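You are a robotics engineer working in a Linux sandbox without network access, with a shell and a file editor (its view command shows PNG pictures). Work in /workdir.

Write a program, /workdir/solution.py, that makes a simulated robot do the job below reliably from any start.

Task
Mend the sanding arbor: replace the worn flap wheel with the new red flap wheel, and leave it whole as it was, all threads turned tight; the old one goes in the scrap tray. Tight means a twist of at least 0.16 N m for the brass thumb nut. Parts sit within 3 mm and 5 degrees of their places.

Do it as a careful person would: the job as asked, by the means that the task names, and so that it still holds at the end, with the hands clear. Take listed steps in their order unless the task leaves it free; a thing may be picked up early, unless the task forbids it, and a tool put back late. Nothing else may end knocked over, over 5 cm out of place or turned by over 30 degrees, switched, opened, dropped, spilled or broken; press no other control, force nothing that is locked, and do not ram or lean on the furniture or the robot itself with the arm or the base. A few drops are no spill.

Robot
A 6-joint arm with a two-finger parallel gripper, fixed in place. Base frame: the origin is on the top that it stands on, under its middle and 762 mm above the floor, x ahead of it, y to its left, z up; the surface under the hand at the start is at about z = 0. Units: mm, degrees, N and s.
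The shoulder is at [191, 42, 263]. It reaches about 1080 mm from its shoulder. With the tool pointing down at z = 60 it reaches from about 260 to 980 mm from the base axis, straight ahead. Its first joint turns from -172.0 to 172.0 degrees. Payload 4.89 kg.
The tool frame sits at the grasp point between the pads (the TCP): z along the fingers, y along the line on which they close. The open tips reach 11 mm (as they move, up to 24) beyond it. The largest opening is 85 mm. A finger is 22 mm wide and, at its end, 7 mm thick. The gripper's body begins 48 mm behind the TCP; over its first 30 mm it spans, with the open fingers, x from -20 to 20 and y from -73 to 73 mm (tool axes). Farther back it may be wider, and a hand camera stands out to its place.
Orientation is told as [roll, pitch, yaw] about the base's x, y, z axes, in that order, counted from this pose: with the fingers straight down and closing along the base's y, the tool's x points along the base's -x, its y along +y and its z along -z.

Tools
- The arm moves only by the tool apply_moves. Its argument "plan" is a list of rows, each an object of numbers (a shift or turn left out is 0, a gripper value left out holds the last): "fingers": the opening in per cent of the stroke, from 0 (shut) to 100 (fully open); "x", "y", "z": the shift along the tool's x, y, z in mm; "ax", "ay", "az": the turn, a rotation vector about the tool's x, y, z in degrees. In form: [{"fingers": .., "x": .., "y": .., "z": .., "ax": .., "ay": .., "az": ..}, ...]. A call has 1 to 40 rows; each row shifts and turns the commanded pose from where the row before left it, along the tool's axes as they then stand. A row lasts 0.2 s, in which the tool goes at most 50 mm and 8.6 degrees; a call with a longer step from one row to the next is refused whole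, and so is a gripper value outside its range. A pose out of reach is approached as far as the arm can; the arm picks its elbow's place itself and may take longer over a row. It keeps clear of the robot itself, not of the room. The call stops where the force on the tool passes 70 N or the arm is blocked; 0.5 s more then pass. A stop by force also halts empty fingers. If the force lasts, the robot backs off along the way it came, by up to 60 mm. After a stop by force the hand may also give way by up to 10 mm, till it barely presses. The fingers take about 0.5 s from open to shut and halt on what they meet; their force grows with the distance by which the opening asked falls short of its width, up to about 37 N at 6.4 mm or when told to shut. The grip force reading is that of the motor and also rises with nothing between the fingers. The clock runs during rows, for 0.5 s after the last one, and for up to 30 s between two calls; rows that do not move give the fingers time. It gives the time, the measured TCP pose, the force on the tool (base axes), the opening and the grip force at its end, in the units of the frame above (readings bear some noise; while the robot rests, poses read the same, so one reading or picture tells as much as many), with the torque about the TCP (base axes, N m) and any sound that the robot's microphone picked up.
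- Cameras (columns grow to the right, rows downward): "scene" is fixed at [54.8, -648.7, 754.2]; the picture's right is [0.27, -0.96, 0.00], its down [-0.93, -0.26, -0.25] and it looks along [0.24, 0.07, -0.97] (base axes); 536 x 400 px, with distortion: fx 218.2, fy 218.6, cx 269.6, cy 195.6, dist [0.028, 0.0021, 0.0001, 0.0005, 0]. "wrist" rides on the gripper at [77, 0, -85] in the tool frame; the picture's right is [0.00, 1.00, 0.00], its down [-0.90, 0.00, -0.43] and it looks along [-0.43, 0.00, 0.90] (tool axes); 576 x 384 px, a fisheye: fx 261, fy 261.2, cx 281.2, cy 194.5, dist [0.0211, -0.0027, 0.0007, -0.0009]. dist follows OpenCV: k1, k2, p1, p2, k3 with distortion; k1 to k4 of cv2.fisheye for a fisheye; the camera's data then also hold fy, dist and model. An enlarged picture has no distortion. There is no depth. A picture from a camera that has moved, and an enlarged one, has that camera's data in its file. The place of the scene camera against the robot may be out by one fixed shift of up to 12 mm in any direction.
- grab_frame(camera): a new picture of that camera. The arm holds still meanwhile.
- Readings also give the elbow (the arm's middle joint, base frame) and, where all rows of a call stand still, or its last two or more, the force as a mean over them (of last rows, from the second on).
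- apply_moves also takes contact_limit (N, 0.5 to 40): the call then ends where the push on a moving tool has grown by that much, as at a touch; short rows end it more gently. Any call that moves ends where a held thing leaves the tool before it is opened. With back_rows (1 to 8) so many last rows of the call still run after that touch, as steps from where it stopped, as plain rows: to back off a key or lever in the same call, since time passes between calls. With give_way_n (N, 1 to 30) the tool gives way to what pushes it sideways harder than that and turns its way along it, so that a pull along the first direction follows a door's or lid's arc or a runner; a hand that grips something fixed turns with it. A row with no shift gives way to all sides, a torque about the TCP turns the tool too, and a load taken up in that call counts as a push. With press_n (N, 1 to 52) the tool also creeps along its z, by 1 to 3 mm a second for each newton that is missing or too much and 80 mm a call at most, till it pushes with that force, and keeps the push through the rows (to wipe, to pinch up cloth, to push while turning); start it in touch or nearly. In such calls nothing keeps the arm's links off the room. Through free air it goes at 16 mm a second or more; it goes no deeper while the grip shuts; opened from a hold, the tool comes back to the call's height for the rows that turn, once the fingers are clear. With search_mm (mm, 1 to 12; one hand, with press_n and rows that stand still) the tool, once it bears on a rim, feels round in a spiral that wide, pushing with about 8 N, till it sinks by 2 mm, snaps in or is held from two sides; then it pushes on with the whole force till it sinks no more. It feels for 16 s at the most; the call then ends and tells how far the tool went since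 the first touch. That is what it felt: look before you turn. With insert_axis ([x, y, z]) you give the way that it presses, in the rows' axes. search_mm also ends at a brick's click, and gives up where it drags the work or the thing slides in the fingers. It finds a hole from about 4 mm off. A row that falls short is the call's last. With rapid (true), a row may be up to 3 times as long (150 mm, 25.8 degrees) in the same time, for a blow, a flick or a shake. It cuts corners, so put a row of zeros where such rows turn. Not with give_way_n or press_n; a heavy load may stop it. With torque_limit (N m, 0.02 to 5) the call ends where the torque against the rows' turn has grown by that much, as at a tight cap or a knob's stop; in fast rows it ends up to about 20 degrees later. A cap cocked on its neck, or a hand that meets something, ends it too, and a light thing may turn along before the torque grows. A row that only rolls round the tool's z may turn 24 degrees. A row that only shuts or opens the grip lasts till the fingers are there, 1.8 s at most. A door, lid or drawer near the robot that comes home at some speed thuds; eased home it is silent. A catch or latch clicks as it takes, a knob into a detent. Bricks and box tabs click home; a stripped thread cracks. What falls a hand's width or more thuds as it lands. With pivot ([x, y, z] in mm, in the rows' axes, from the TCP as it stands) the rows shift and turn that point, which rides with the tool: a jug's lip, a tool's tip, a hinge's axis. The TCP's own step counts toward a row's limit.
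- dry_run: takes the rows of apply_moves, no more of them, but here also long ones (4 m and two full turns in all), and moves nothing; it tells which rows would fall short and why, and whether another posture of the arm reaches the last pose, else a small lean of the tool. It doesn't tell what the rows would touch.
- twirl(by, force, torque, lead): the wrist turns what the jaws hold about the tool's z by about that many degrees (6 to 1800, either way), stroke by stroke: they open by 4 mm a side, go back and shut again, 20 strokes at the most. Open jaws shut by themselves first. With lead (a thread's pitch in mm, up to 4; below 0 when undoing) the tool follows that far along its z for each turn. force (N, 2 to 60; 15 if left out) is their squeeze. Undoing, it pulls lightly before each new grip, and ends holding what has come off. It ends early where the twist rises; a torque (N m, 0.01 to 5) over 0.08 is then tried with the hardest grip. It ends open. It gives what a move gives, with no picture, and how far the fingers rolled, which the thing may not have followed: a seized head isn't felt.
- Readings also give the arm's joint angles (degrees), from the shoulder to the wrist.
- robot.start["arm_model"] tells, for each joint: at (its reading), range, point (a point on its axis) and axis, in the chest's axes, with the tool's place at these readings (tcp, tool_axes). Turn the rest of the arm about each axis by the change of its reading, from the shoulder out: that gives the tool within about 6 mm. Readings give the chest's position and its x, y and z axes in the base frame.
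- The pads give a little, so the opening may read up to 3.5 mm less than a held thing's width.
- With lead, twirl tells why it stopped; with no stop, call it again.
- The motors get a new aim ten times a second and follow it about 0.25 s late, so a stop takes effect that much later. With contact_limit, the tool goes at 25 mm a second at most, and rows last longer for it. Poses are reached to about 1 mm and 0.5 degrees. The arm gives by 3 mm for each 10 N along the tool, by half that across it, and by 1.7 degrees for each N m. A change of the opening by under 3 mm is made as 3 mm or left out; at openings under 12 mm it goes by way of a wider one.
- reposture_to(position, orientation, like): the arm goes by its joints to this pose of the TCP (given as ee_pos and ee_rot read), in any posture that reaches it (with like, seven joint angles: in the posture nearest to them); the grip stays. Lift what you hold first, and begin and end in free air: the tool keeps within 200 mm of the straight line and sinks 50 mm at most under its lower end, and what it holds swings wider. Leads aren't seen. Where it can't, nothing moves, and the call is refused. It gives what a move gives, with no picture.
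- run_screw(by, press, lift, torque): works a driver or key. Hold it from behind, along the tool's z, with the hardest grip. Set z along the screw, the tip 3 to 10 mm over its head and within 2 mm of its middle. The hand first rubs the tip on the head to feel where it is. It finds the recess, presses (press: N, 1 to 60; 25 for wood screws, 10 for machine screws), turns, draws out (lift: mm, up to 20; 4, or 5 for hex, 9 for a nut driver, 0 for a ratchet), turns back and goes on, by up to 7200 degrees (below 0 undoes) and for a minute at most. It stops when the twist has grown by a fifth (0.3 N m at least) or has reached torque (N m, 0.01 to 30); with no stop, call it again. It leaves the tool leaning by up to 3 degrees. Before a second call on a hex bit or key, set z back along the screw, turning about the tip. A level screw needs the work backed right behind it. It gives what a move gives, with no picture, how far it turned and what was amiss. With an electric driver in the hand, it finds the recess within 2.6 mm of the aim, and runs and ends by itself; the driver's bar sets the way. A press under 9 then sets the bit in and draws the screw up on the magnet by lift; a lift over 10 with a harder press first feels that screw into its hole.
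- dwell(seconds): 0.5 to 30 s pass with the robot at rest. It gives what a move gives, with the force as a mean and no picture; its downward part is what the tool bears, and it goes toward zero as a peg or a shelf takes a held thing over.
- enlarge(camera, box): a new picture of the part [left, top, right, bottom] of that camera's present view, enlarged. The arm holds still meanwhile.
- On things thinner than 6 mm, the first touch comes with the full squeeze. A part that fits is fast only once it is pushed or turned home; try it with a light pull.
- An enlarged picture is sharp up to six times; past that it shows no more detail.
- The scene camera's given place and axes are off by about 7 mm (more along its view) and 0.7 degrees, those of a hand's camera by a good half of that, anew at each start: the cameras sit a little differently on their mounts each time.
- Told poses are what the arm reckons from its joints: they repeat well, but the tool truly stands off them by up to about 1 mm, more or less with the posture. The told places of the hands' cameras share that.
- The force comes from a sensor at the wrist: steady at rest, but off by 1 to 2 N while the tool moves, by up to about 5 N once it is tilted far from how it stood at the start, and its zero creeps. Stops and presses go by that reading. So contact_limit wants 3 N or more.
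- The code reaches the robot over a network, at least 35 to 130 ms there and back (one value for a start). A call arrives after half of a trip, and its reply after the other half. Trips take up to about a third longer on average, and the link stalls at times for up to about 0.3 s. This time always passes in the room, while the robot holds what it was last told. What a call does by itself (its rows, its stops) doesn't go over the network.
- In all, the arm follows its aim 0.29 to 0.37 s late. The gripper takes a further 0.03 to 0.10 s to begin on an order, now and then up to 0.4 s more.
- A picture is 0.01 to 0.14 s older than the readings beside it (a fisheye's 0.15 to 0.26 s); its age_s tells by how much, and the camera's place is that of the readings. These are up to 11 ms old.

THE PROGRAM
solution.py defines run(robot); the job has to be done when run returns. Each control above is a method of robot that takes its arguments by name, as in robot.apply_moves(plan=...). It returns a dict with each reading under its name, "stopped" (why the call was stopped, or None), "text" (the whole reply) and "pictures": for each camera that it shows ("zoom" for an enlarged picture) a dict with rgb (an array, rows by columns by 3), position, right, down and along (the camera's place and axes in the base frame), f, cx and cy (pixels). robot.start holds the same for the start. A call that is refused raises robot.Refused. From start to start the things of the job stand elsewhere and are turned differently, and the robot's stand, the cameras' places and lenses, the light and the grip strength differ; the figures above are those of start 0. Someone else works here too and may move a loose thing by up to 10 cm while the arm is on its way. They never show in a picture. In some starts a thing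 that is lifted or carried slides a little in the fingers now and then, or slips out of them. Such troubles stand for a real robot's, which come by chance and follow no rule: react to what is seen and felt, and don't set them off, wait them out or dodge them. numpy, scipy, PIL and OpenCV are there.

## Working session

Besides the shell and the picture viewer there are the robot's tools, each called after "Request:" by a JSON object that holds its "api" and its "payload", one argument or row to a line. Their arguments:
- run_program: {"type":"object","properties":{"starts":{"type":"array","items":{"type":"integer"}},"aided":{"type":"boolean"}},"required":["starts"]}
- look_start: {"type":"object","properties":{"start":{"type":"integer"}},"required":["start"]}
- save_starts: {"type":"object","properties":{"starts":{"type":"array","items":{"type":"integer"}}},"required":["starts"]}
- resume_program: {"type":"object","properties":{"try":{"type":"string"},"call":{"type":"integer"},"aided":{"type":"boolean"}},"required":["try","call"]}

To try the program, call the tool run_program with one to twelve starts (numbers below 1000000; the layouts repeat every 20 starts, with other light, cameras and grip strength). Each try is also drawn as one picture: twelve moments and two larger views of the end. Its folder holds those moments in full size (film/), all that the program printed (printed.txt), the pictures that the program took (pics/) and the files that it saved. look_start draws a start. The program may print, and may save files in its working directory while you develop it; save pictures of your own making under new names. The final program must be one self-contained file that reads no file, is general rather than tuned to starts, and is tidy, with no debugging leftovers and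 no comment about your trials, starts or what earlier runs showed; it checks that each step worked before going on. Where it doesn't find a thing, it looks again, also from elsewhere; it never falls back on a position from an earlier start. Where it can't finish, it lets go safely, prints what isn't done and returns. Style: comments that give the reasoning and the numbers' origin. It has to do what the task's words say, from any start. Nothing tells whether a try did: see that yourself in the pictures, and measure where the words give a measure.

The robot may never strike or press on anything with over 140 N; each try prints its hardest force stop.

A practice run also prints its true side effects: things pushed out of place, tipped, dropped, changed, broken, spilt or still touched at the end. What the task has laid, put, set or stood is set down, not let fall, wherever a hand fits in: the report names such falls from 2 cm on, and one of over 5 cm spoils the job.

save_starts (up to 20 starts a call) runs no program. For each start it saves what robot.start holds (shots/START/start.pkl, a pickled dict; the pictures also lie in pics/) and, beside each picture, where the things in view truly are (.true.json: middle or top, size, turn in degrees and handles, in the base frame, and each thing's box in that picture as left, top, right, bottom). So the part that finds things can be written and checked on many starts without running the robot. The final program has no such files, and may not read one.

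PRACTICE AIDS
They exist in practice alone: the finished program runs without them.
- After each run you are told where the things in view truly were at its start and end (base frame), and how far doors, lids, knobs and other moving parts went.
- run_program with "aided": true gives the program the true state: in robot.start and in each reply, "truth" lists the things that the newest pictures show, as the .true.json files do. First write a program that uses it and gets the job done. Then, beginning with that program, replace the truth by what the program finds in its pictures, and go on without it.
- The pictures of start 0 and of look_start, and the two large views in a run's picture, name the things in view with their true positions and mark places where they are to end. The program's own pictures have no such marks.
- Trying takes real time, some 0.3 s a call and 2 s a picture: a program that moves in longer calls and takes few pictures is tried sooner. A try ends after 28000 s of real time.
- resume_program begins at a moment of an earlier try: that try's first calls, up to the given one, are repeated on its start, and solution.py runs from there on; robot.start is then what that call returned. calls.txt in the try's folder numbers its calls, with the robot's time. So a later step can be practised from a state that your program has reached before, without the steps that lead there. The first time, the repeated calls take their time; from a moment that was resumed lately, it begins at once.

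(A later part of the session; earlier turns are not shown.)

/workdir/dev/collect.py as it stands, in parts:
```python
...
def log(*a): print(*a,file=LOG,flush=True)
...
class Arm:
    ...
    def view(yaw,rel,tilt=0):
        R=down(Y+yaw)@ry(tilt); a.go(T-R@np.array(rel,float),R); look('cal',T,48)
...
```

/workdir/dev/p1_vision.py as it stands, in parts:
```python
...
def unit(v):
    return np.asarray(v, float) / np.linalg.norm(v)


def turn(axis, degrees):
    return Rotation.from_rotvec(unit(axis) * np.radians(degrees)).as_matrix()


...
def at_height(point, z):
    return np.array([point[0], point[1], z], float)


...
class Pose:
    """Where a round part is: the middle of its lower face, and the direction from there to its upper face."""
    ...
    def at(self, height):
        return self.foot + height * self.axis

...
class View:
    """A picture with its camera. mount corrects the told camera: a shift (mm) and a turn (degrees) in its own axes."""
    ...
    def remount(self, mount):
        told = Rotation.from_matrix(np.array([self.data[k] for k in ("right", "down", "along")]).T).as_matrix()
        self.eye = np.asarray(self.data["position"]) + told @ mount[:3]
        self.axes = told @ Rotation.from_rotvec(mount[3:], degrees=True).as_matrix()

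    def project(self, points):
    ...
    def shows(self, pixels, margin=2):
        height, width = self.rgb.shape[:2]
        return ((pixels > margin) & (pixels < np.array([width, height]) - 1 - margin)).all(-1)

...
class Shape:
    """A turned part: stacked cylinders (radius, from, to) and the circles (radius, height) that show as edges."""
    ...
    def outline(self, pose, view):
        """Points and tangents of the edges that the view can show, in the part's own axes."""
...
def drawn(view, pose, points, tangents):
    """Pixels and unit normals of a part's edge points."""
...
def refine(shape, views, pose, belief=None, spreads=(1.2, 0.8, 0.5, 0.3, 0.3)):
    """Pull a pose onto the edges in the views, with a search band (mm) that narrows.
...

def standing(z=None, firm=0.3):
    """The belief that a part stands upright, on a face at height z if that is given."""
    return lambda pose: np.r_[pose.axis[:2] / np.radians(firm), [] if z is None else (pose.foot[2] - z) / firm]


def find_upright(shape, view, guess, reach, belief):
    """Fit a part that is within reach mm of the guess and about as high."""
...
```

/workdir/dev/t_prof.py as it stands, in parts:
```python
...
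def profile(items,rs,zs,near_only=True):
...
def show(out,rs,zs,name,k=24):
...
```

```bash
cd /workdir && cat > dev/t_geom.py <<'E'
import sys,pickle,glob; sys.path.insert(0,'dev')
from p1_vision import *
NUT=Shape([(14.62,4.3,15),(11,0,4.3)],[(14.62,14.2),(14.0,15),(14.62,4.7),(4.9,15),(4.2,14.2)])
def overlay(shape,view,pose,im=None,col=(0,255,255)):
    im=view.rgb.copy() if im is None else im
    px,_=drawn(view,pose,*shape.outline(pose,view))
    for u,v in px:
        if abs(u)<5000 and abs(v)<5000: cv2.circle(im,(int(u*16),int(v*16)),14,col,-1,cv2.LINE_AA,4)
    return im
def calibrate(views,guess):
    x=np.r_[np.zeros(6),guess.foot[:2]]; z=guess.foot[2]
    for reach,firm in ((14,3),(2,0.3)):
        seen=[]
        for v in views:
            v.remount(x[:6])
            p=find_upright(NUT,v,Pose([*x[6:],z]),reach,standing(z,firm))
            seen.append((v,p,unit((p.at(13)-v.eye)@v.axes)))
        def res(x):
            out=[x[:3]/[2.5,2.5,5],x[3:6]/0.4]
            for v,p,r in seen:
                v.remount(x[:6]); m=(np.r_[x[6:],z+13]-v.eye)@v.axes
                out.append(np.cross(m,r)/0.15)
            return np.concatenate(out)
        x=least_squares(res,x,loss='soft_l1').x
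    return x,res(x)[6:].reshape(-1,3),seen
if __name__=='__main__':
    np.set_printoptions(precision=2,suppress=True,linewidth=200)
    cal={}
    pick=eval(sys.argv[1])
    for f in sorted(glob.glob('runs/01[01]*/shots.pkl')):
        S=pickle.load(open(f,'rb')); c=[t for t in S[0]['truth'] if 'nut' in t['name']][0]['centre']
        V=[View(s['pic'],hand=(s['p'],s['R'],s['w'])) for s in S if s['tag']=='cal']
        x,r,seen=calibrate([V[i] for i in pick],Pose([c[0],c[1],117.6]))
        cal[f]=x
        print(f[9:16],x[:6],x[6:]-[c[0],c[1]],'lat',np.linalg.norm(r[:,:3],axis=1)*.15,'sc %.2f'%min(p.score for _,p,_ in seen))
    pickle.dump(cal,open('dev/cal.pkl','wb'))
E
python - <<'E'
s=open('/workdir/dev/p1_vision.py').read()
s=s.replace('''def standing(z=None, firm=0.3):
    """The belief that a part stands upright, on a face at height z if that is given."""
    return lambda pose: np.r_[pose.axis[:2] / np.radians(firm), [] if z is None else (pose.foot[2] - z) / firm]''','''def standing(z, within=0.3):
    """The belief that a part stands upright on a face at height z."""
    return lambda pose: np.r_[pose.axis[:2] / np.radians(0.3), (pose.foot[2] - z) / within]''')
open('/workdir/dev/p1_vision.py','w').write(s)
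E
time python dev/t_geom.py "[0,2,5,6]"; time python dev/t_geom.py "[0,1,2,4,5,6]"
```

```text
start1/ [ 2.37  2.39 -8.11  0.    0.24  0.02] [-0.22 -0.37] lat [0.13 0.14 0.12 0.11] sc 0.69
start2/ [-1.4   0.22 -0.94  0.02  0.05  0.07] [-0.79  0.06] lat [0.02 0.02 0.03 0.02] sc 0.66
start3/ [-2.69 -1.65 -5.4   0.68 -0.1   0.03] [0.46 0.01] lat [0.09 0.11 0.15 0.14] sc 0.55
start5/ [ 0.69 -1.98 -1.86  0.23 -0.13 -0.07] [0.04 0.56] lat [0.12 0.13 0.11 0.1 ] sc 0.53
start10 [ 0.49  0.07 -6.77  0.2   0.06  0.01] [-0.58  0.75] lat [0.07 0.08 0.1  0.1 ] sc 0.70
start11 [ 0.95  1.96 -5.8   0.07 -0.12 -0.1 ] [-0.48  0.08] lat [0.1  0.11 0.17 0.14] sc 0.63
start12 [ 0.65 -2.79  4.01  0.02 -0.26 -0.13] [-0.06 -0.23] lat [0.1  0.11 0.06 0.06] sc 0.70
start13 [ 2.56  2.04  1.57 -0.24 -0.23 -0.17] [ 0.2 -0.1] lat [0.13 0.14 0.07 0.08] sc 0.68
start14 [ 1.24 -0.4   3.85 -0.1  -0.28 -0.17] [-0.21 -0.34] lat [0.08 0.09 0.07 0.06] sc 0.49
start16 [ 2.55  1.69  1.78 -0.2  -0.1  -0.12] [ 0.15 -0.39] lat [0.06 0.06 0.08 0.07] sc 0.62
start18 [ 2.34 -0.95 -1.06  0.14 -0.21 -0.16] [ 0.42 -0.33] lat [0.04 0.04 0.06 0.06] sc 0.62
start4/ [ 0.43 -1.17 -0.18  0.06 -0.09 -0.06] [0.27 0.23] lat [0.07 0.08 0.07 0.07] sc 0.66
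start6/ [-1.22  3.12  3.07 -0.37 -0.01  0.04] [ 0.17 -0.58] lat [0.04 0.04 0.03 0.03] sc 0.70
start7/ [ 1.12  3.17 -3.58 -0.03  0.19  0.04] [ 0.44 -0.04] lat [0.12 0.14 0.1  0.1 ] sc 0.67
start8/ [ 1.89  1.09  0.14 -0.09 -0.18 -0.14] [ 0.36 -0.74] lat [0.05 0.06 0.05 0.05] sc 0.65
start9/ [ 0.14 -1.95  0.87  0.11  0.03  0.01] [-1.24  0.14] lat [0.11 0.11 0.11 0.11] sc 0.53
start1/ [ 2.18  2.51 -8.43  0.06  0.3  -0.04] [-0.23 -0.37] lat [0.11 0.01 0.26 0.18 0.4  0.08] sc 0.40
start2/ [-1.61  0.03 -1.34 -0.04  0.11 -0.03] [-0.78  0.06] lat [0.03 0.02 0.01 0.03 0.02 0.03] sc 0.61
start3/ [ -2.91  -3.79 -10.38   0.05  -0.03  -0.28] [0.33 0.08] lat [0.06 0.04 0.1  0.26 0.24 0.06] sc 0.34
start5/ [ 0.98 -0.27  1.47  0.75 -0.23  0.2 ] [0.13 0.54] lat [0.11 0.04 0.06 0.07 0.05 0.07] sc 0.59
start10 [-0.14 -0.22 -6.62  0.14  0.25 -0.38] [-0.61  0.73] lat [0.07 0.05 0.04 0.29 0.24 0.08] sc 0.64
start11 [ 1.72  1.36 -7.99 -0.11 -0.34  0.23] [-0.44  0.14] lat [0.15 0.05 0.13 0.23 0.07 0.17] sc 0.39
start12 [ 0.54 -2.31  4.92  0.17 -0.24 -0.09] [-0.03 -0.21] lat [0.08 0.01 0.19 0.1  0.03 0.06] sc 0.61
start13 [ 2.7   1.92  0.99 -0.29 -0.27 -0.12] [ 0.19 -0.08] lat [0.1  0.01 0.16 0.09 0.12 0.06] sc 0.64
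start14 [ 1.18  1.33  7.38  0.46 -0.27 -0.19] [-0.2  -0.32] lat [0.01 0.03 0.18 0.13 0.09 0.05] sc 0.52
start16 [ 3.1   0.9   0.07 -0.46 -0.26  0.14] [ 0.12 -0.43] lat [0.04 0.04 0.1  0.1  0.1  0.02] sc 0.56
start18 [ 2.47 -1.04 -1.32  0.11 -0.24 -0.16] [ 0.44 -0.35] lat [0.02 0.   0.09 0.1  0.07 0.04] sc 0.55
start4/ [ 0.61 -2.19 -2.42 -0.26 -0.14  0.05] [0.27 0.21] lat [0.09 0.03 0.03 0.12 0.11 0.04] sc 0.62
start6/ [-0.79  3.42  4.02 -0.26 -0.15  0.29] [ 0.17 -0.6 ] lat [0.02 0.03 0.08 0.04 0.02 0.02] sc 0.61
start7/ [ 1.52  2.85 -5.46 -0.17  0.06  0.28] [ 0.45 -0.03] lat [0.09 0.03 0.06 0.12 0.25 0.08] sc 0.59
start8/ [ 1.65  1.07 -0.28 -0.11 -0.08 -0.41] [ 0.32 -0.71] lat [0.09 0.03 0.03 0.24 0.1  0.1 ] sc 0.57
start9/ [ 0.12 -1.68  1.35  0.19  0.02  0.07] [-1.22  0.15] lat [0.12 0.01 0.07 0.07 0.13 0.12] sc 0.48
real	0m13.459s
user	0m13.500s
sys	0m0.148s

real	0m20.534s
user	0m20.503s
sys	0m0.232s
```

```bash
cd /workdir && cat > /tmp/t.py <<'E'
import sys; sys.path.insert(0,'dev')
from t_geom import *
np.set_printoptions(precision=2,suppress=True,linewidth=200)
ims=[]
for f in ['runs/010_start3/shots.pkl','runs/010_start1/shots.pkl']:
    S=pickle.load(open(f,'rb')); c=[t for t in S[0]['truth'] if 'nut' in t['name']][0]['centre']
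    V=[View(s['pic'],hand=(s['p'],s['R'],s['w'])) for s in S if s['tag']=='cal']
    x,r,seen=calibrate([V[i] for i in [0,1,2,4,5,6]],Pose([c[0],c[1],117.6]))
    print([ (round(p.score,2),round(p.foot[2],1)) for _,p,_ in seen])
    for v,p,_ in seen[:3]: print({k:v.data[k] for k in v.data if k!='rgb'})
    ims.append(np.hstack([cv2.resize(overlay(NUT,v,Pose([*x[6:],117.6])),(520,520)) for v,p,_ in seen[:3]]))
cv2.imwrite('/tmp/a.png',np.vstack(ims)[...,::-1])
E
python /tmp/t.py
```

```text
[(0.53, np.float64(117.5)), (0.51, np.float64(117.5)), (0.37, np.float64(117.5)), (0.34, np.float64(117.5)), (0.41, np.float64(117.5)), (0.53, np.float64(117.5))]
{'position': array([ 119.2, -670.8,  345.9]), 'right': array([0., 1., 0.]), 'down': array([ 0.9 , -0.  ,  0.43]), 'along': array([ 0.43,  0.  , -0.9 ]), 'f': 1507.4, 'cx': 295.2, 'cy': 448.4, 'age_s': 0.231}
{'position': array([ 179.1, -670.2,  261.3]), 'right': array([0., 1., 0.]), 'down': array([ 0.9 , -0.  ,  0.43]), 'along': array([ 0.43,  0.  , -0.9 ]), 'f': 1383.8, 'cx': 288.8, 'cy': 760.0, 'age_s': 0.235}
{'position': array([ 118.2, -670.4,  260.4]), 'right': array([0., 1., 0.]), 'down': array([ 0.9 , -0.  ,  0.43]), 'along': array([ 0.43,  0.  , -0.9 ]), 'f': 1511.3, 'cx': 295.2, 'cy': 139.4, 'age_s': 0.219}
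[(0.58, np.float64(117.5)), (0.55, np.float64(117.5)), (0.42, np.float64(117.5)), (0.4, np.float64(117.5)), (0.46, np.float64(117.5)), (0.55, np.float64(117.5))]
{'position': array([ 118.4, -620.8,  346.5]), 'right': array([ 0.,  1., -0.]), 'down': array([ 0.9 , -0.  ,  0.43]), 'along': array([ 0.43, -0.  , -0.9 ]), 'f': 1509.3, 'cx': 283.0, 'cy': 448.2, 'age_s': 0.155}
{'position': array([ 177.6, -619.7,  261.7]), 'right': array([ 0.,  1., -0.]), 'down': array([ 0.9 , -0.  ,  0.43]), 'along': array([ 0.43, -0.  , -0.9 ]), 'f': 1383.8, 'cx': 294.9, 'cy': 760.0, 'age_s': 0.179}
{'position': array([ 117.6, -619.7,  261.1]), 'right': array([ 0.,  1., -0.]), 'down': array([ 0.9 , -0.  ,  0.43]), 'along': array([ 0.43, -0.  , -0.9 ]), 'f': 1511.3, 'cx': 295.2, 'cy': 139.4, 'age_s': 0.16}
```

View /tmp/a.png

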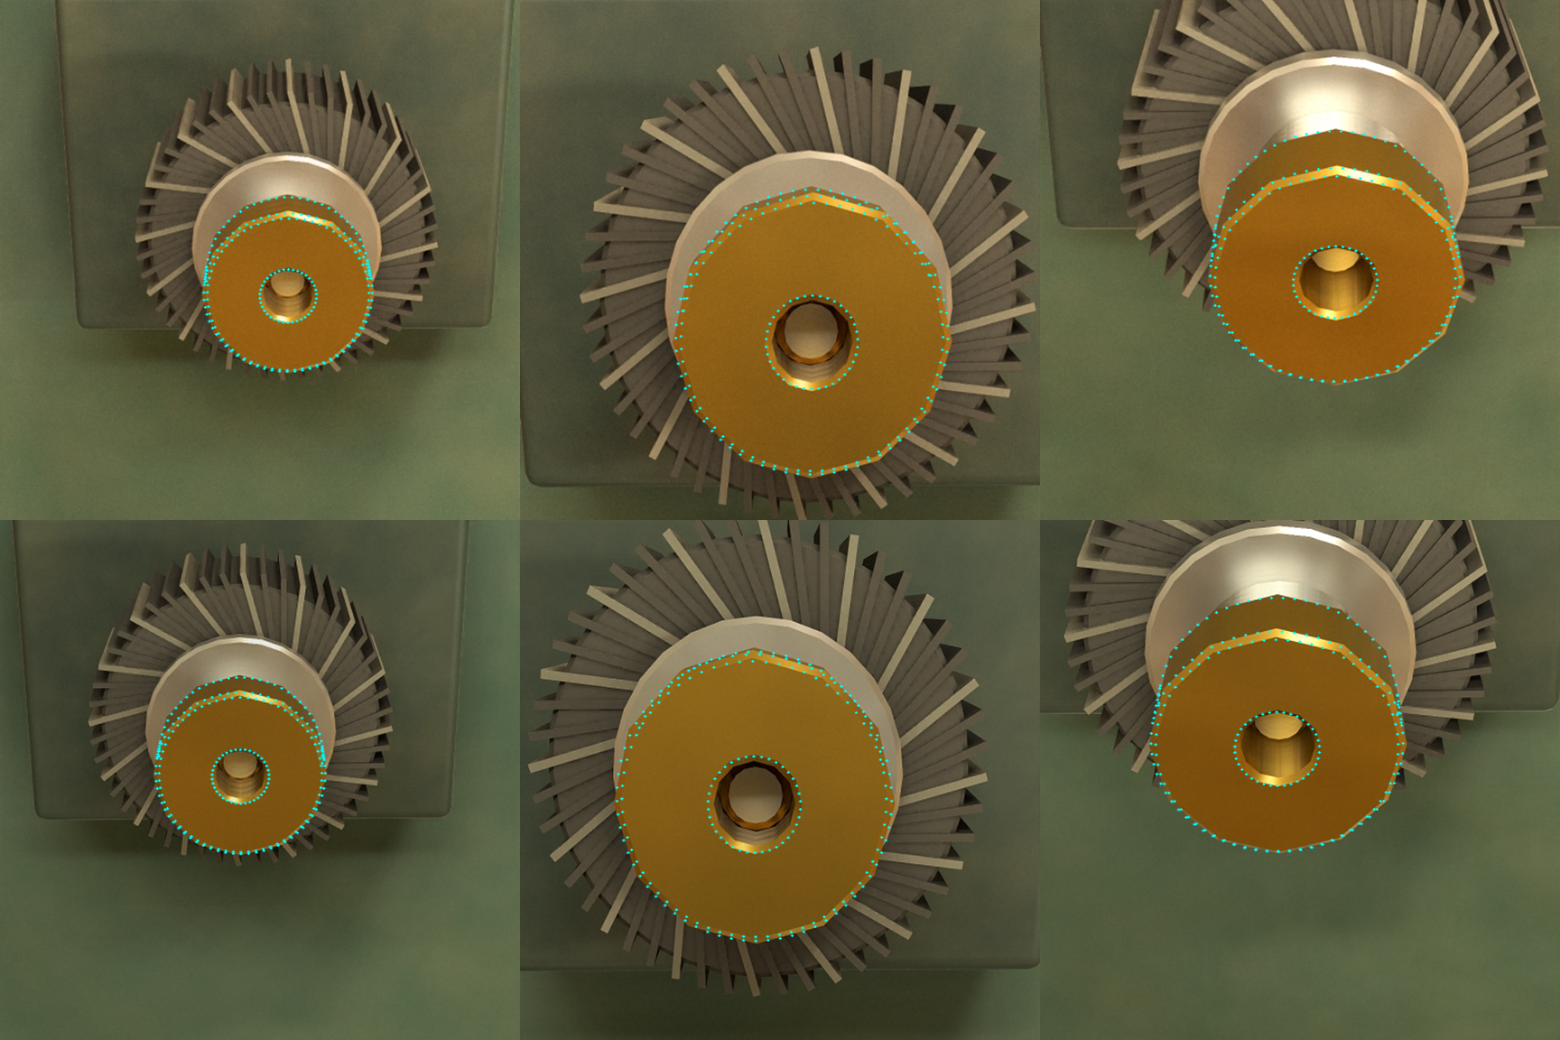

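```bash
cd /workdir && cat > /tmp/t.py <<'E'
import sys; sys.path.insert(0,'dev')
from t_prof import *
np.set_printoptions(precision=2,suppress=True,linewidth=200)
cal=pickle.load(open('dev/cal.pkl','rb'))
W=Shape([(27,0,30)],[(13.5,30),(4.6,30)])
items=[]
for f in sorted(cal):
    if 'start5' in f or 'start3' in f: continue
    S=pickle.load(open(f,'rb'))
    for s in S:
        if s['tag'] in('red','red low'):
            c=[t for t in s['truth'] if 'red' in t['name']][0]['centre']
            v=View(s['pic'],cal[f][:6],hand=(s['p'],s['R'],s['w']))
            p=find_upright(W,v,Pose([c[0],c[1],12]),8,standing(12))
            print(f[9:16],s['tag'],p.foot-[c[0],c[1],12],'%.2f'%p.score,end=' | ')
            v.tensors={}; items.append((v,p))
    print()
rs=np.arange(2,32,.1); zs=np.arange(-3,34,.2)
show(profile(items,rs,zs),rs,zs,'/tmp/a.png')
cv2.imwrite('/tmp/b.png',np.hstack([overlay(W,*items[i]) for i in (2,3)])[...,::-1])
E
python /tmp/t.py
```

```text
start1/ red [-0.52 -0.45  0.02] 0.45 | start1/ red low [-0.83 -0.29  0.01] 0.48 | 
start2/ red [-0.91 -0.32  0.03] 0.39 | start2/ red low [-1.55 -0.39  0.03] 0.42 | 
start10 red [-0.59  0.85  0.03] 0.42 | start10 red low [-0.67  0.83  0.05] 0.43 | 
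start11 red [-1.08 -0.16  0.03] 0.40 | start11 red low [-1.16  0.13  0.03] 0.42 | 
start12 red [-0.37 -0.13  0.03] 0.41 | start12 red low [-0.29 -0.43  0.04] 0.44 | 
start13 red [0.14 0.02 0.03] 0.42 | start13 red low [-0.24 -0.22  0.03] 0.47 | 
start14 red [-0.5  -0.14  0.03] 0.38 | start14 red low [-0.45  0.01  0.05] 0.37 | 
start16 red [-0.23 -0.64  0.01] 0.36 | start16 red low [-0.53 -0.15  0.01] 0.41 | 
start18 red [-0.03 -0.41  0.02] 0.45 | start18 red low [ 0.18 -0.8   0.04] 0.46 | 
start4/ red [-0.03  0.17  0.03] 0.42 | start4/ red low [-0.34  0.37  0.09] 0.48 | 
start6/ red [-0.05 -0.61  0.02] 0.40 | start6/ red low [-0.16 -0.67  0.02] 0.49 | 
start7/ red [0.07 0.16 0.01] 0.38 | start7/ red low [0.23 0.18 0.  ] 0.46 | 
start8/ red [ 0.06 -0.68  0.04] 0.41 | start8/ red low [-0.31 -1.03  0.11] 0.49 | 
start9/ red [-1.47  0.17  0.03] 0.36 | start9/ red low [-1.77  0.22  0.04] 0.41 | 
[(4.4, 29.6, 24.1), (13.9, 30.8, 14.1), (28.9, 1.0, 9.5), (26.5, 28.6, 8.4), (29.2, 10.6, 8.1), (28.3, -1.8, 8.1), (29.1, 7.6, 7.9), (29.1, 27.2, 7.3), (29.1, 25.8, 7.2)]
[(4.4, 29.6, 23.5), (5.0, 30.6, 15.3), (13.7, 30.4, 13.7), (26.5, 28.8, 8.6), (2.5, 33.4, 8.0), (3.4, 32.0, 7.4)]
```

View /tmp/a.png

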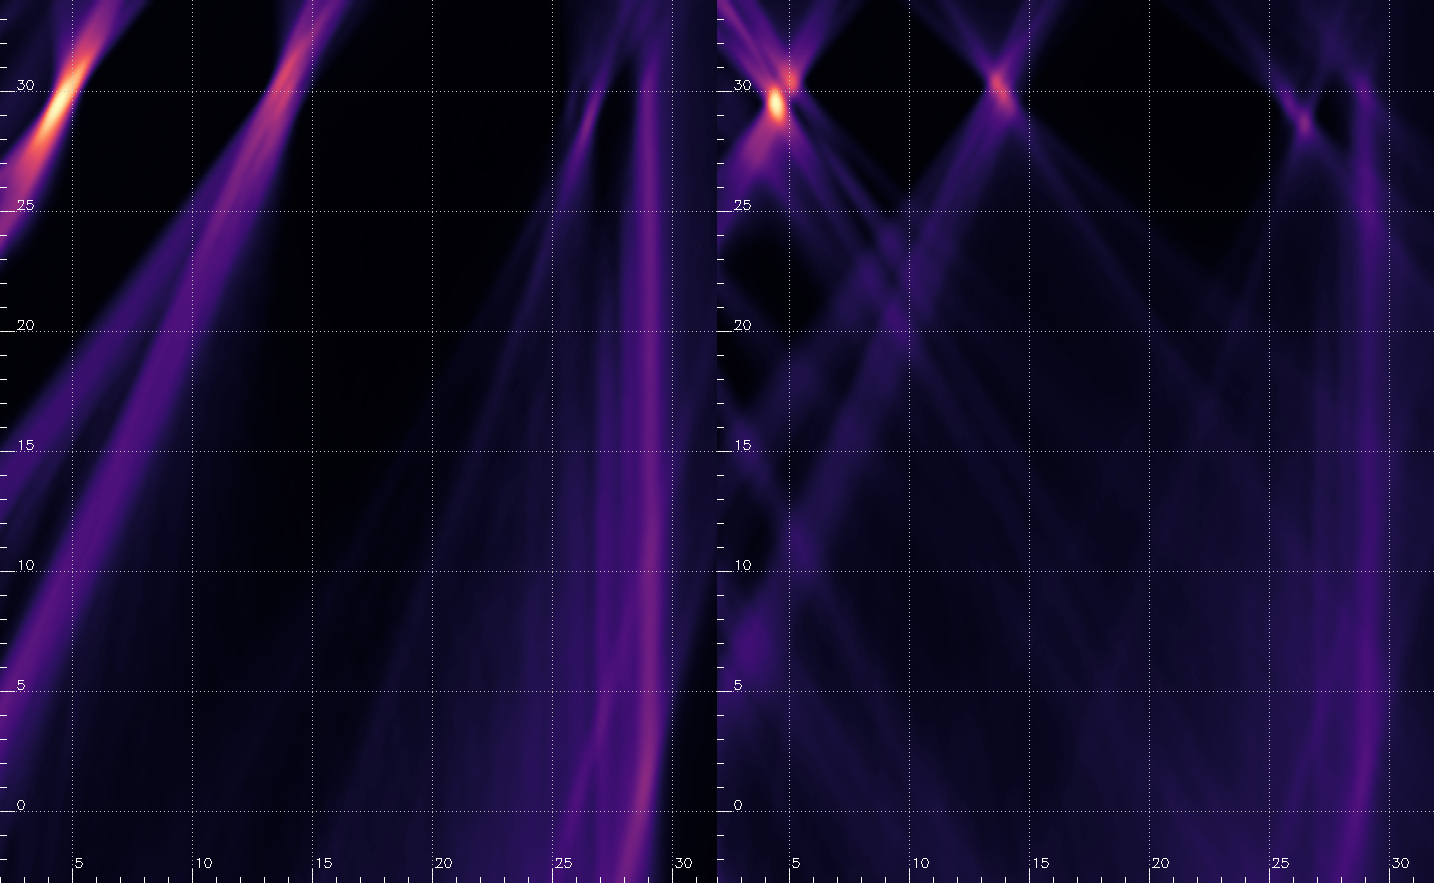

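View /tmp/b.png

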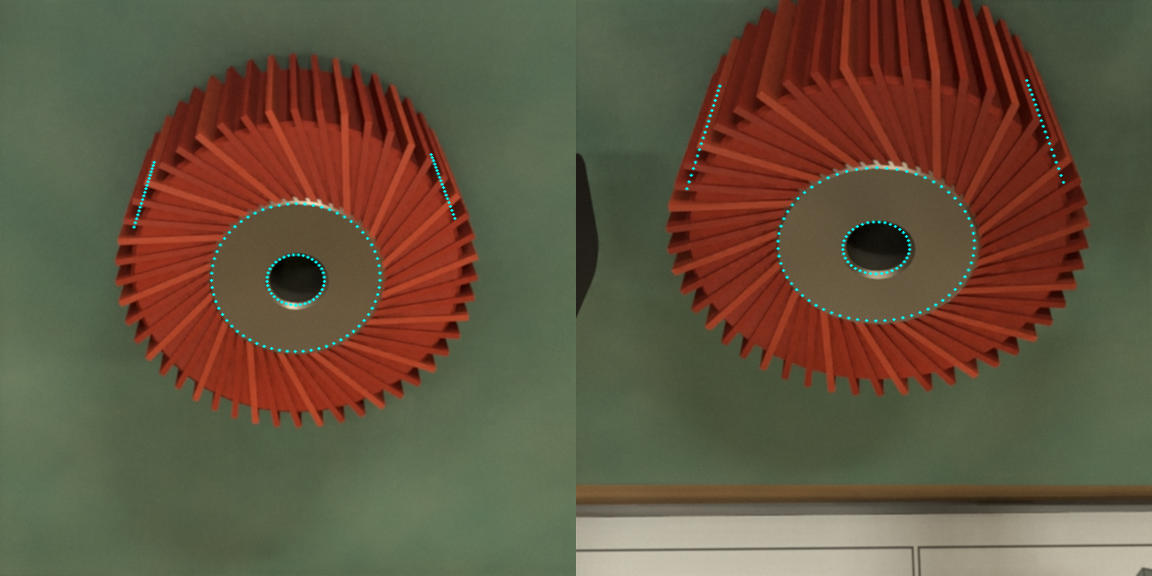

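```bash
cd /workdir && cat > /tmp/t.py <<'E'
import sys,json; sys.path.insert(0,'dev')
from t_prof import *
np.set_printoptions(precision=2,suppress=True,linewidth=200)
def load(n):
    d=json.load(open(f'runs/007_start0/pics/{n:03d}_zoom.json')); d['rgb']=cv2.imread(f'runs/007_start0/pics/{n:03d}_zoom.png')[...,::-1].copy(); return View(d)
FL=Shape([(17.85,0,4),(11,4,13)],[(17.85,0.6),(17.85,3.3),(17.2,4),(11,12.3),(10.3,13),(5.1,13),(4.4,12.3)])
SP=Shape([(17.85,-4,0),(4,0,51)],[(17.5,0),(3,51),(4,50)])
ims=[];items=[]
for n,sh,c in [(32,FL,[145,-720,104]),(37,FL,[145,-720,104]),(113,FL,[254,-750,12]),(118,FL,[254,-750,12]),(137,FL,[145,-720,104]),(78,SP,[145,-720,74]),(81,SP,[145,-720,74]),(141,NUT,[254,-820,12])]:
    v=load(n); p=find_upright(sh,v,Pose(c),10,standing(c[2],4)); p=refine(sh,[v],p,standing(c[2],4)); print(n,p.foot-c,p.score)
    im=overlay(sh,v,p); u=v.project(p.at(sh.height/2)).astype(int); k=170
    im=np.pad(im,((k,k),(k,k),(0,0)))[u[1]:u[1]+2*k,u[0]:u[0]+2*k]; ims.append(cv2.resize(im,(390,390),interpolation=cv2.INTER_CUBIC))
    if sh is FL: items.append((v,p))
cv2.imwrite('/tmp/b.png',np.vstack([np.hstack(ims[:4]),np.hstack(ims[4:])])[...,::-1])
rs=np.arange(2,20,.1); zs=np.arange(-3,16,.1)
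show(profile(items,rs,zs),rs,zs,'/tmp/a.png',30)
E
python /tmp/t.py
```

```text
32 [-1.14  0.51 -0.99] 0.6588251283061816
37 [-0.47  0.94 -1.26] 0.5740422212753754
113 [-0.49  0.81 -2.17] 0.6987449239866261
118 [-0.35  0.65 -1.63] 0.6457287682986814
137 [-0.87  1.13  0.15] 0.6571102232295144
78 [-1.65  1.13  0.89] 0.5622962922228443
81 [-1.54  1.31 -0.11] 0.6613835894664517
141 [ 0.22  0.38 -2.18] 0.6721586732236019
[(18.0, 3.4, 22.1), (4.4, 11.9, 20.4), (4.9, 12.6, 20.4), (17.8, 0.4, 20.3), (17.7, 0.1, 20.3), (5.0, 12.9, 20.2), (3.6, 10.7, 19.7), (10.2, 13.0, 18.7), (10.9, 12.2, 17.6), (17.1, 3.8, 15.4), (2.2, 7.4, 14.7), (2.1, 7.1, 14.6), (16.3, -2.7, 14.5), (17.8, 5.5, 14.1), (18.0, 5.9, 14.0), (19.3, 7.8, 13.9)]
[(17.9, 3.2, 18.8), (4.4, 11.9, 16.9), (10.2, 13.0, 15.7), (17.3, 4.3, 15.2), (5.0, 13.0, 15.1), (18.2, 1.9, 14.6), (10.9, 12.3, 14.6), (2.0, 8.4, 12.7), (2.3, 8.0, 12.6), (2.4, 8.9, 12.5), (2.6, 8.6, 12.4), (3.3, 10.2, 11.4), (2.1, 6.9, 10.5), (11.5, 13.5, 8.9), (3.5, 13.6, 7.8), (16.3, -2.8, 7.2)]
```

View /tmp/b.png

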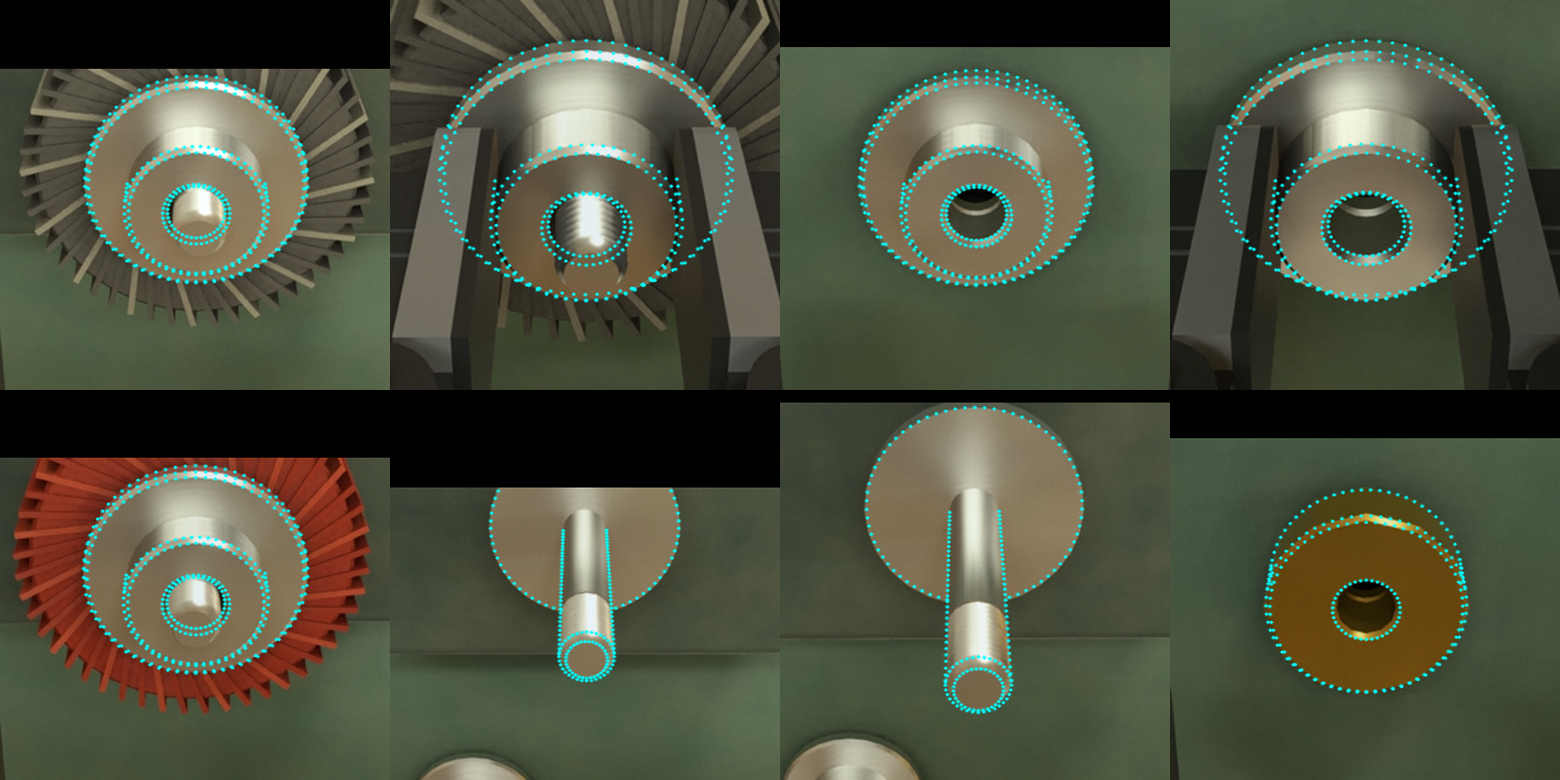

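```bash
cd /workdir && cat > dev/t_map.py <<'E'
import sys,json; sys.path.insert(0,'dev')
from t_geom import *
def top(view,centre,half,cell,z):
    a=np.arange(-half,half,cell)+cell/2
    X,Y=np.meshgrid(centre[0]+a,centre[1]-a)
    P=np.stack([X,Y,np.full(X.shape,z)],-1)
    px=view.project(P); ok=view.shows(px)&((P-view.eye)@view.axes[:,2]>10)
    im=cv2.remap(view.rgb,px[...,0].astype(np.float32),px[...,1].astype(np.float32),cv2.INTER_LINEAR)
    return im*ok[...,None]
def chroma(im):
    L=np.log(im.astype(np.float32)+8); return L[...,0]-L[...,1],L[...,2]-L[...,1]
if __name__=='__main__':
    ims=[]
    for s in range(20):
        st=pickle.load(open(f'shots/{s}/start.pkl','rb'))
        T=json.load(open(f'shots/{s}/pics/000_scene.true.json'))['things']; c=[t for t in T if 'nut' in t['name']][0]['centre']
        row=[]
        for cam in('scene','wrist'):
            v=View(st['pictures'][cam]); im=top(v,(0,0),1100,8.5,12); r,b=chroma(cv2.GaussianBlur(im,(0,0),1))
            m=top(v,(c[0]+90,c[1]) if s!=18 else (c[0]-64,c[1]+64),30,4,12); rr,bb=chroma(m); print(s,cam,'%.2f %.2f'%(np.median(rr),np.median(bb)),np.median(m.reshape(-1,3),0),end=' | ')
            g=((r<-0.06)&(b<-0.04)); e=g&~cv2.erode(g.astype(np.uint8),np.ones((3,3))).astype(bool); im[e]=(255,0,255)
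            row.append(im)
        print(); ims.append(np.hstack(row))
    ims.append(ims[-1]*0)
    cv2.imwrite('/tmp/a.png',np.vstack([np.hstack(ims[i:i+3]) for i in range(0,21,3)])[...,::-1])
E
python dev/t_map.py
```

```text
0 scene -0.05 -0.33 [67. 71. 49.] | 0 wrist -0.14 -0.29 [62. 74. 53.] | 
1 scene -0.09 -0.34 [62. 69. 47.] | 1 wrist -0.10 -0.34 [72. 82. 55.] | 
2 scene -0.14 -0.26 [67. 78. 58.] | 2 wrist -0.15 -0.25 [77. 92. 69.] | 
3 scene -0.13 -0.33 [77. 89. 61.] | 3 wrist -0.05 -0.38 [68. 72. 46.] | 
4 scene -0.12 -0.25 [60. 69. 52.] | 4 wrist -0.17 -0.22 [75. 89. 70.] | 
5 scene -0.03 -0.36 [75. 79. 52.] | 5 wrist 0.06 -0.33 [66. 63. 44.] | 
6 scene -0.15 -0.23 [64. 76. 59.] | 6 wrist -0.15 -0.24 [74. 85. 64.] | 
7 scene -0.15 -0.23 [53. 63. 49.] | 7 wrist -0.13 -0.29 [56. 65. 47.] | 
8 scene -0.15 -0.26 [51. 60. 45.] | 8 wrist -0.14 -0.25 [64. 75. 57.] | 
9 scene -0.06 -0.30 [56. 60. 43.] | 9 wrist -0.11 -0.30 [51. 58. 41.] | 
10 scene -0.10 -0.30 [59. 66. 48.] | 10 wrist -0.10 -0.30 [63. 71. 50.] | 
11 scene -0.15 -0.27 [76. 91. 68.] | 11 wrist 0.06 -0.20 [44. 40. 32.] | 
12 scene -0.08 -0.30 [59. 66. 47.] | 12 wrist -0.12 -0.25 [68. 78. 59.] | 
13 scene -0.10 -0.32 [61. 69. 48.] | 13 wrist -0.09 -0.31 [85. 94. 66.] | 
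14 scene -0.12 -0.28 [71. 81. 59.] | 14 wrist -0.12 -0.30 [70. 81. 58.] | 
15 scene -0.10 -0.25 [84. 94. 72.] | 15 wrist -0.12 -0.25 [87. 98. 75.] | 
16 scene -0.06 -0.35 [70. 75. 50.] | 16 wrist -0.01 -0.09 [180. 181. 166.] | 
17 scene -0.14 -0.25 [58. 69. 52.] | 17 wrist -0.12 -0.29 [74. 84. 61.] | 
18 scene -0.09 -0.31 [82. 91. 64.] | 18 wrist -0.15 -0.29 [ 99. 117.  86.] | 
19 scene -0.12 -0.27 [59. 56. 41.] | 19 wrist 0.44 -0.32 [99. 57. 39.] | 
```

View /tmp/a.png

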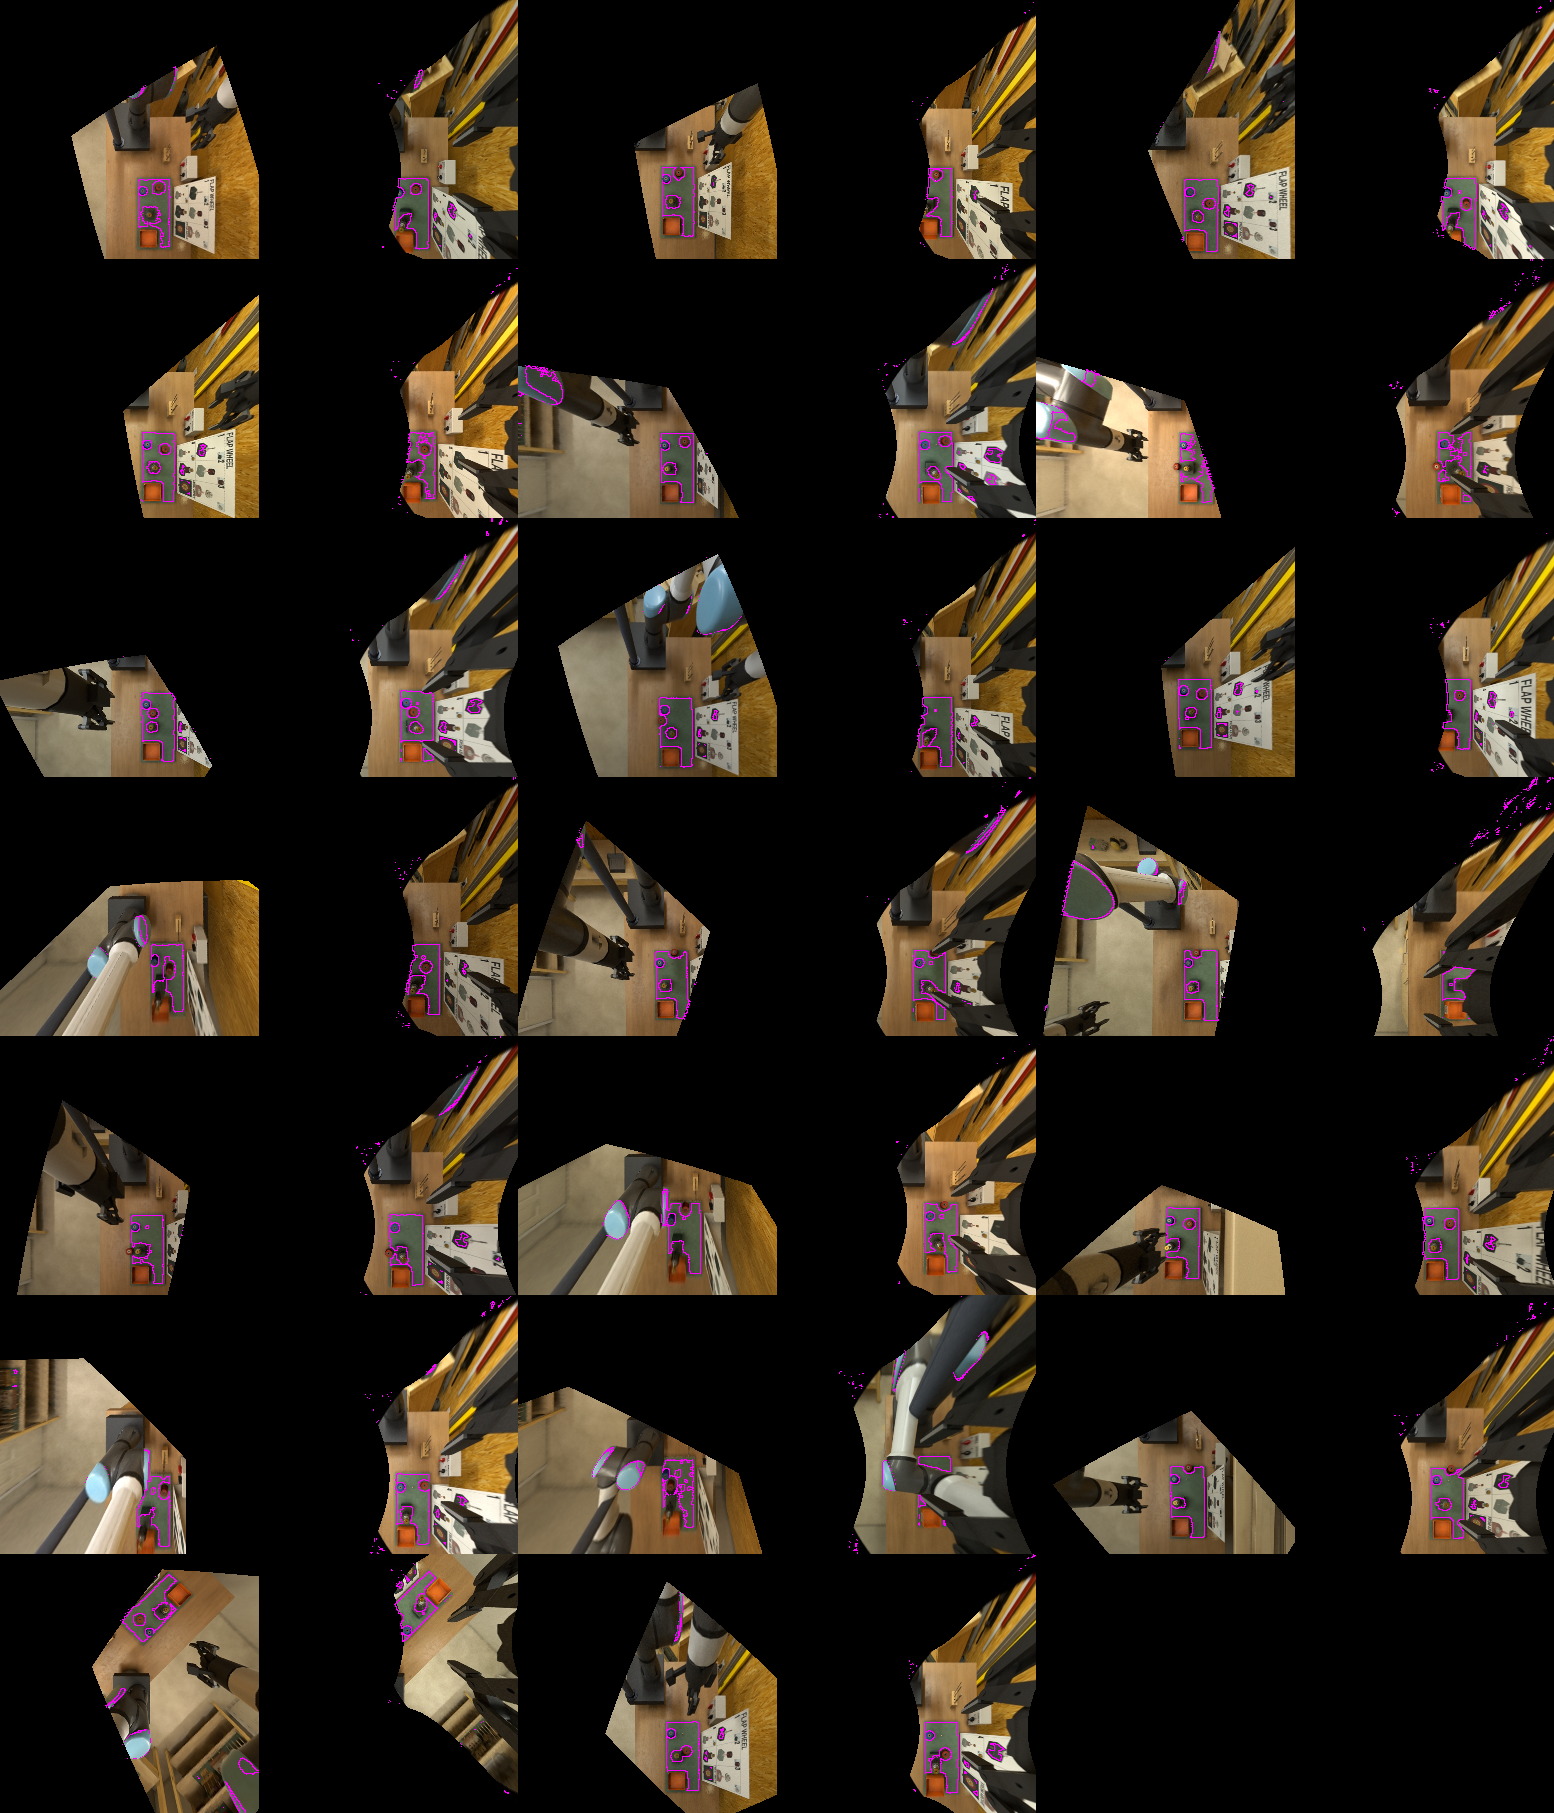

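```bash
cd /workdir && cat > /tmp/t.py <<'E'
import sys; sys.path.insert(0,'dev')
from t_map import *
np.set_printoptions(precision=2,suppress=True,linewidth=200)
ims=[]
for f in sorted(glob.glob('runs/01[01]*/shots.pkl')):
    S=pickle.load(open(f,'rb')); s=S[0]; v=View(s['pic']); T={t['name']:t for t in s['truth']}
    c=np.array(T['brass thumb nut']['centre'],float); Y=T['brass thumb nut']['yaw']+90; ex=turn(UP,Y)[:,0]; ey=np.cross(UP,ex)
    def col(P):
        px=v.project(np.array(P)); im=cv2.remap(v.rgb,px[None,:,0].astype(np.float32),px[None,:,1].astype(np.float32),cv2.INTER_LINEAR)
        r,b=chroma(im); return np.array([np.median(r),np.median(b),np.median(np.log(im[...,1]+8.))])
    ring=lambda c,r,z:[at_height(c,z)+r*np.array([np.cos(a),np.sin(a),0]) for a in np.arange(0,6.28,.2)]
    mat=col(ring(c+100*ex-100*ey,40,12))
    print(f[9:16],'mat',mat,'red',col(ring(T['red flap wheel']['centre'],20,42))-mat,'tray',col(ring(c-205*ey,40,16))-mat,'nut',col(ring(c,10,133))-mat,'wood',col(ring(c+380*ey,30,0))-mat,'blue',col(ring(T['blue flap wheel']['centre'],20,42))-mat,'worn',col(ring(c,24,104))-mat)
    im=top(v,c+55*ex,380,2,12); ims.append(np.rot90(im)[60:320] if abs(Y)<5 else im[60:320])
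cv2.imwrite('/tmp/a.png',np.vstack([np.hstack(ims[i:i+4]) for i in range(0,16,4)])[...,::-1])
E
python /tmp/t.py
```

```text
start1/ mat [-0.11 -0.33  4.63] red [ 0.33 -0.01 -0.1 ] tray [ 0.82 -0.6  -0.05] nut [ 0.42 -0.73  0.01] wood [ 0.39 -0.15  0.09] blue [-0.07  0.27  0.21] worn [ 0.18  0.07 -0.28]
start2/ mat [-0.14 -0.24  4.56] red [ 1.08 -0.17 -0.54] tray [ 0.85 -0.58 -0.08] nut [ 0.44 -0.85 -0.05] wood [ 0.42 -0.24  0.13] blue [-0.31  0.69 -0.12] worn [ 0.19  0.08 -0.37]
start3/ mat [-0.07 -0.33  4.63] red [ 1.09 -0.17 -0.59] tray [ 0.84 -0.61 -0.18] nut [ 0.38 -0.4  -0.01] wood [ 0.34 -0.09  0.41] blue [-0.25  0.6  -0.01] worn [ 0.18  0.06 -0.22]
start5/ mat [-0.07 -0.32  4.62] red [ 1.02 -0.13 -0.42] tray [ 0.82 -0.58 -0.1 ] nut [ 0.43 -0.83 -0.04] wood [ 0.34 -0.09  0.33] blue [-0.32  0.7  -0.09] worn [ 0.18  0.08 -0.36]
start10 mat [-0.12 -0.28  4.52] red [ 0.94 -0.15 -0.39] tray [ 0.84 -0.59 -0.15] nut [ 0.44 -0.84 -0.04] wood [ 0.36 -0.13  0.32] blue [-0.26  0.64 -0.08] worn [ 0.19  0.08 -0.34]
start11 mat [-0.12 -0.3   4.67] red [ 0.96 -0.17 -0.48] tray [ 0.83 -0.6  -0.1 ] nut [ 0.45 -0.85 -0.06] wood [ 0.43 -0.25  0.14] blue [-0.29  0.67 -0.11] worn [ 0.2   0.06 -0.38]
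start12 mat [-0.12 -0.23  4.57] red [ 1.09 -0.14 -0.48] tray [ 0.83 -0.57 -0.1 ] nut [ 0.43 -0.84 -0.07] wood [ 0.35 -0.08  0.32] blue [-0.31  0.69 -0.14] worn [ 0.19  0.08 -0.4 ]
start13 mat [-0.08 -0.3   4.54] red [ 1.01 -0.15 -0.43] tray [ 0.83 -0.59 -0.06] nut [ 0.42 -0.75 -0.06] wood [ 0.44 -0.27  0.05] blue [-0.29  0.67 -0.1 ] worn [ 0.19  0.06 -0.41]
start14 mat [-0.12 -0.29  4.6 ] red [ 1.06 -0.14 -0.48] tray [ 0.84 -0.59 -0.13] nut [ 0.42 -0.8  -0.07] wood [ 0.35 -0.09  0.3 ] blue [-0.3   0.69 -0.1 ] worn [ 0.19  0.08 -0.39]
start16 mat [-0.14 -0.29  4.56] red [ 0.92 -0.08 -0.38] tray [ 0.82 -0.57  0.  ] nut [ 0.41 -0.69 -0.03] wood [ 0.39 -0.15 -0.05] blue [-0.17  0.56 -0.06] worn [ 0.18  0.06 -0.3 ]
start18 mat [-0.15 -0.28  4.74] red [ 1.07 -0.13 -0.47] tray [ 0.83 -0.6  -0.19] nut [ 0.44 -0.84 -0.16] wood [0.32 0.01 0.43] blue [-0.3   0.67 -0.24] worn [ 0.2   0.09 -0.53]
start4/ mat [-0.17 -0.21  4.71] red [ 1.07 -0.16 -0.58] tray [ 0.83 -0.57 -0.07] nut [ 0.43 -0.82 -0.02] wood [ 0.35 -0.11  0.35] blue [-0.32  0.69 -0.04] worn [ 0.19  0.08 -0.3 ]
start6/ mat [-0.16 -0.22  4.66] red [ 0.89 -0.08 -0.43] tray [ 0.83 -0.56 -0.06] nut [ 0.42 -0.6  -0.13] wood [ 0.37 -0.13  0.31] blue [-0.22  0.58 -0.07] worn [ 0.18  0.08 -0.33]
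start7/ mat [-0.15 -0.27  4.32] red [ 1.   -0.11 -0.37] tray [ 0.85 -0.59 -0.09] nut [ 0.44 -0.82 -0.03] wood [ 0.37 -0.1   0.43] blue [-0.16  0.49  0.03] worn [ 0.19  0.07 -0.43]
start8/ mat [-0.15 -0.24  4.51] red [ 1.04 -0.14 -0.54] tray [ 0.84 -0.58 -0.05] nut [ 0.42 -0.78  0.01] wood [ 0.39 -0.11 -0.03] blue [-0.31  0.71 -0.05] worn [ 0.18  0.08 -0.33]
start9/ mat [-0.11 -0.29  4.19] red [ 1.12 -0.17 -0.55] tray [ 0.86 -0.61 -0.07] nut [ 0.46 -0.93 -0.03] wood [ 0.46 -0.27  0.09] blue [-0.31  0.71 -0.05] worn [ 0.21  0.06 -0.38]
```

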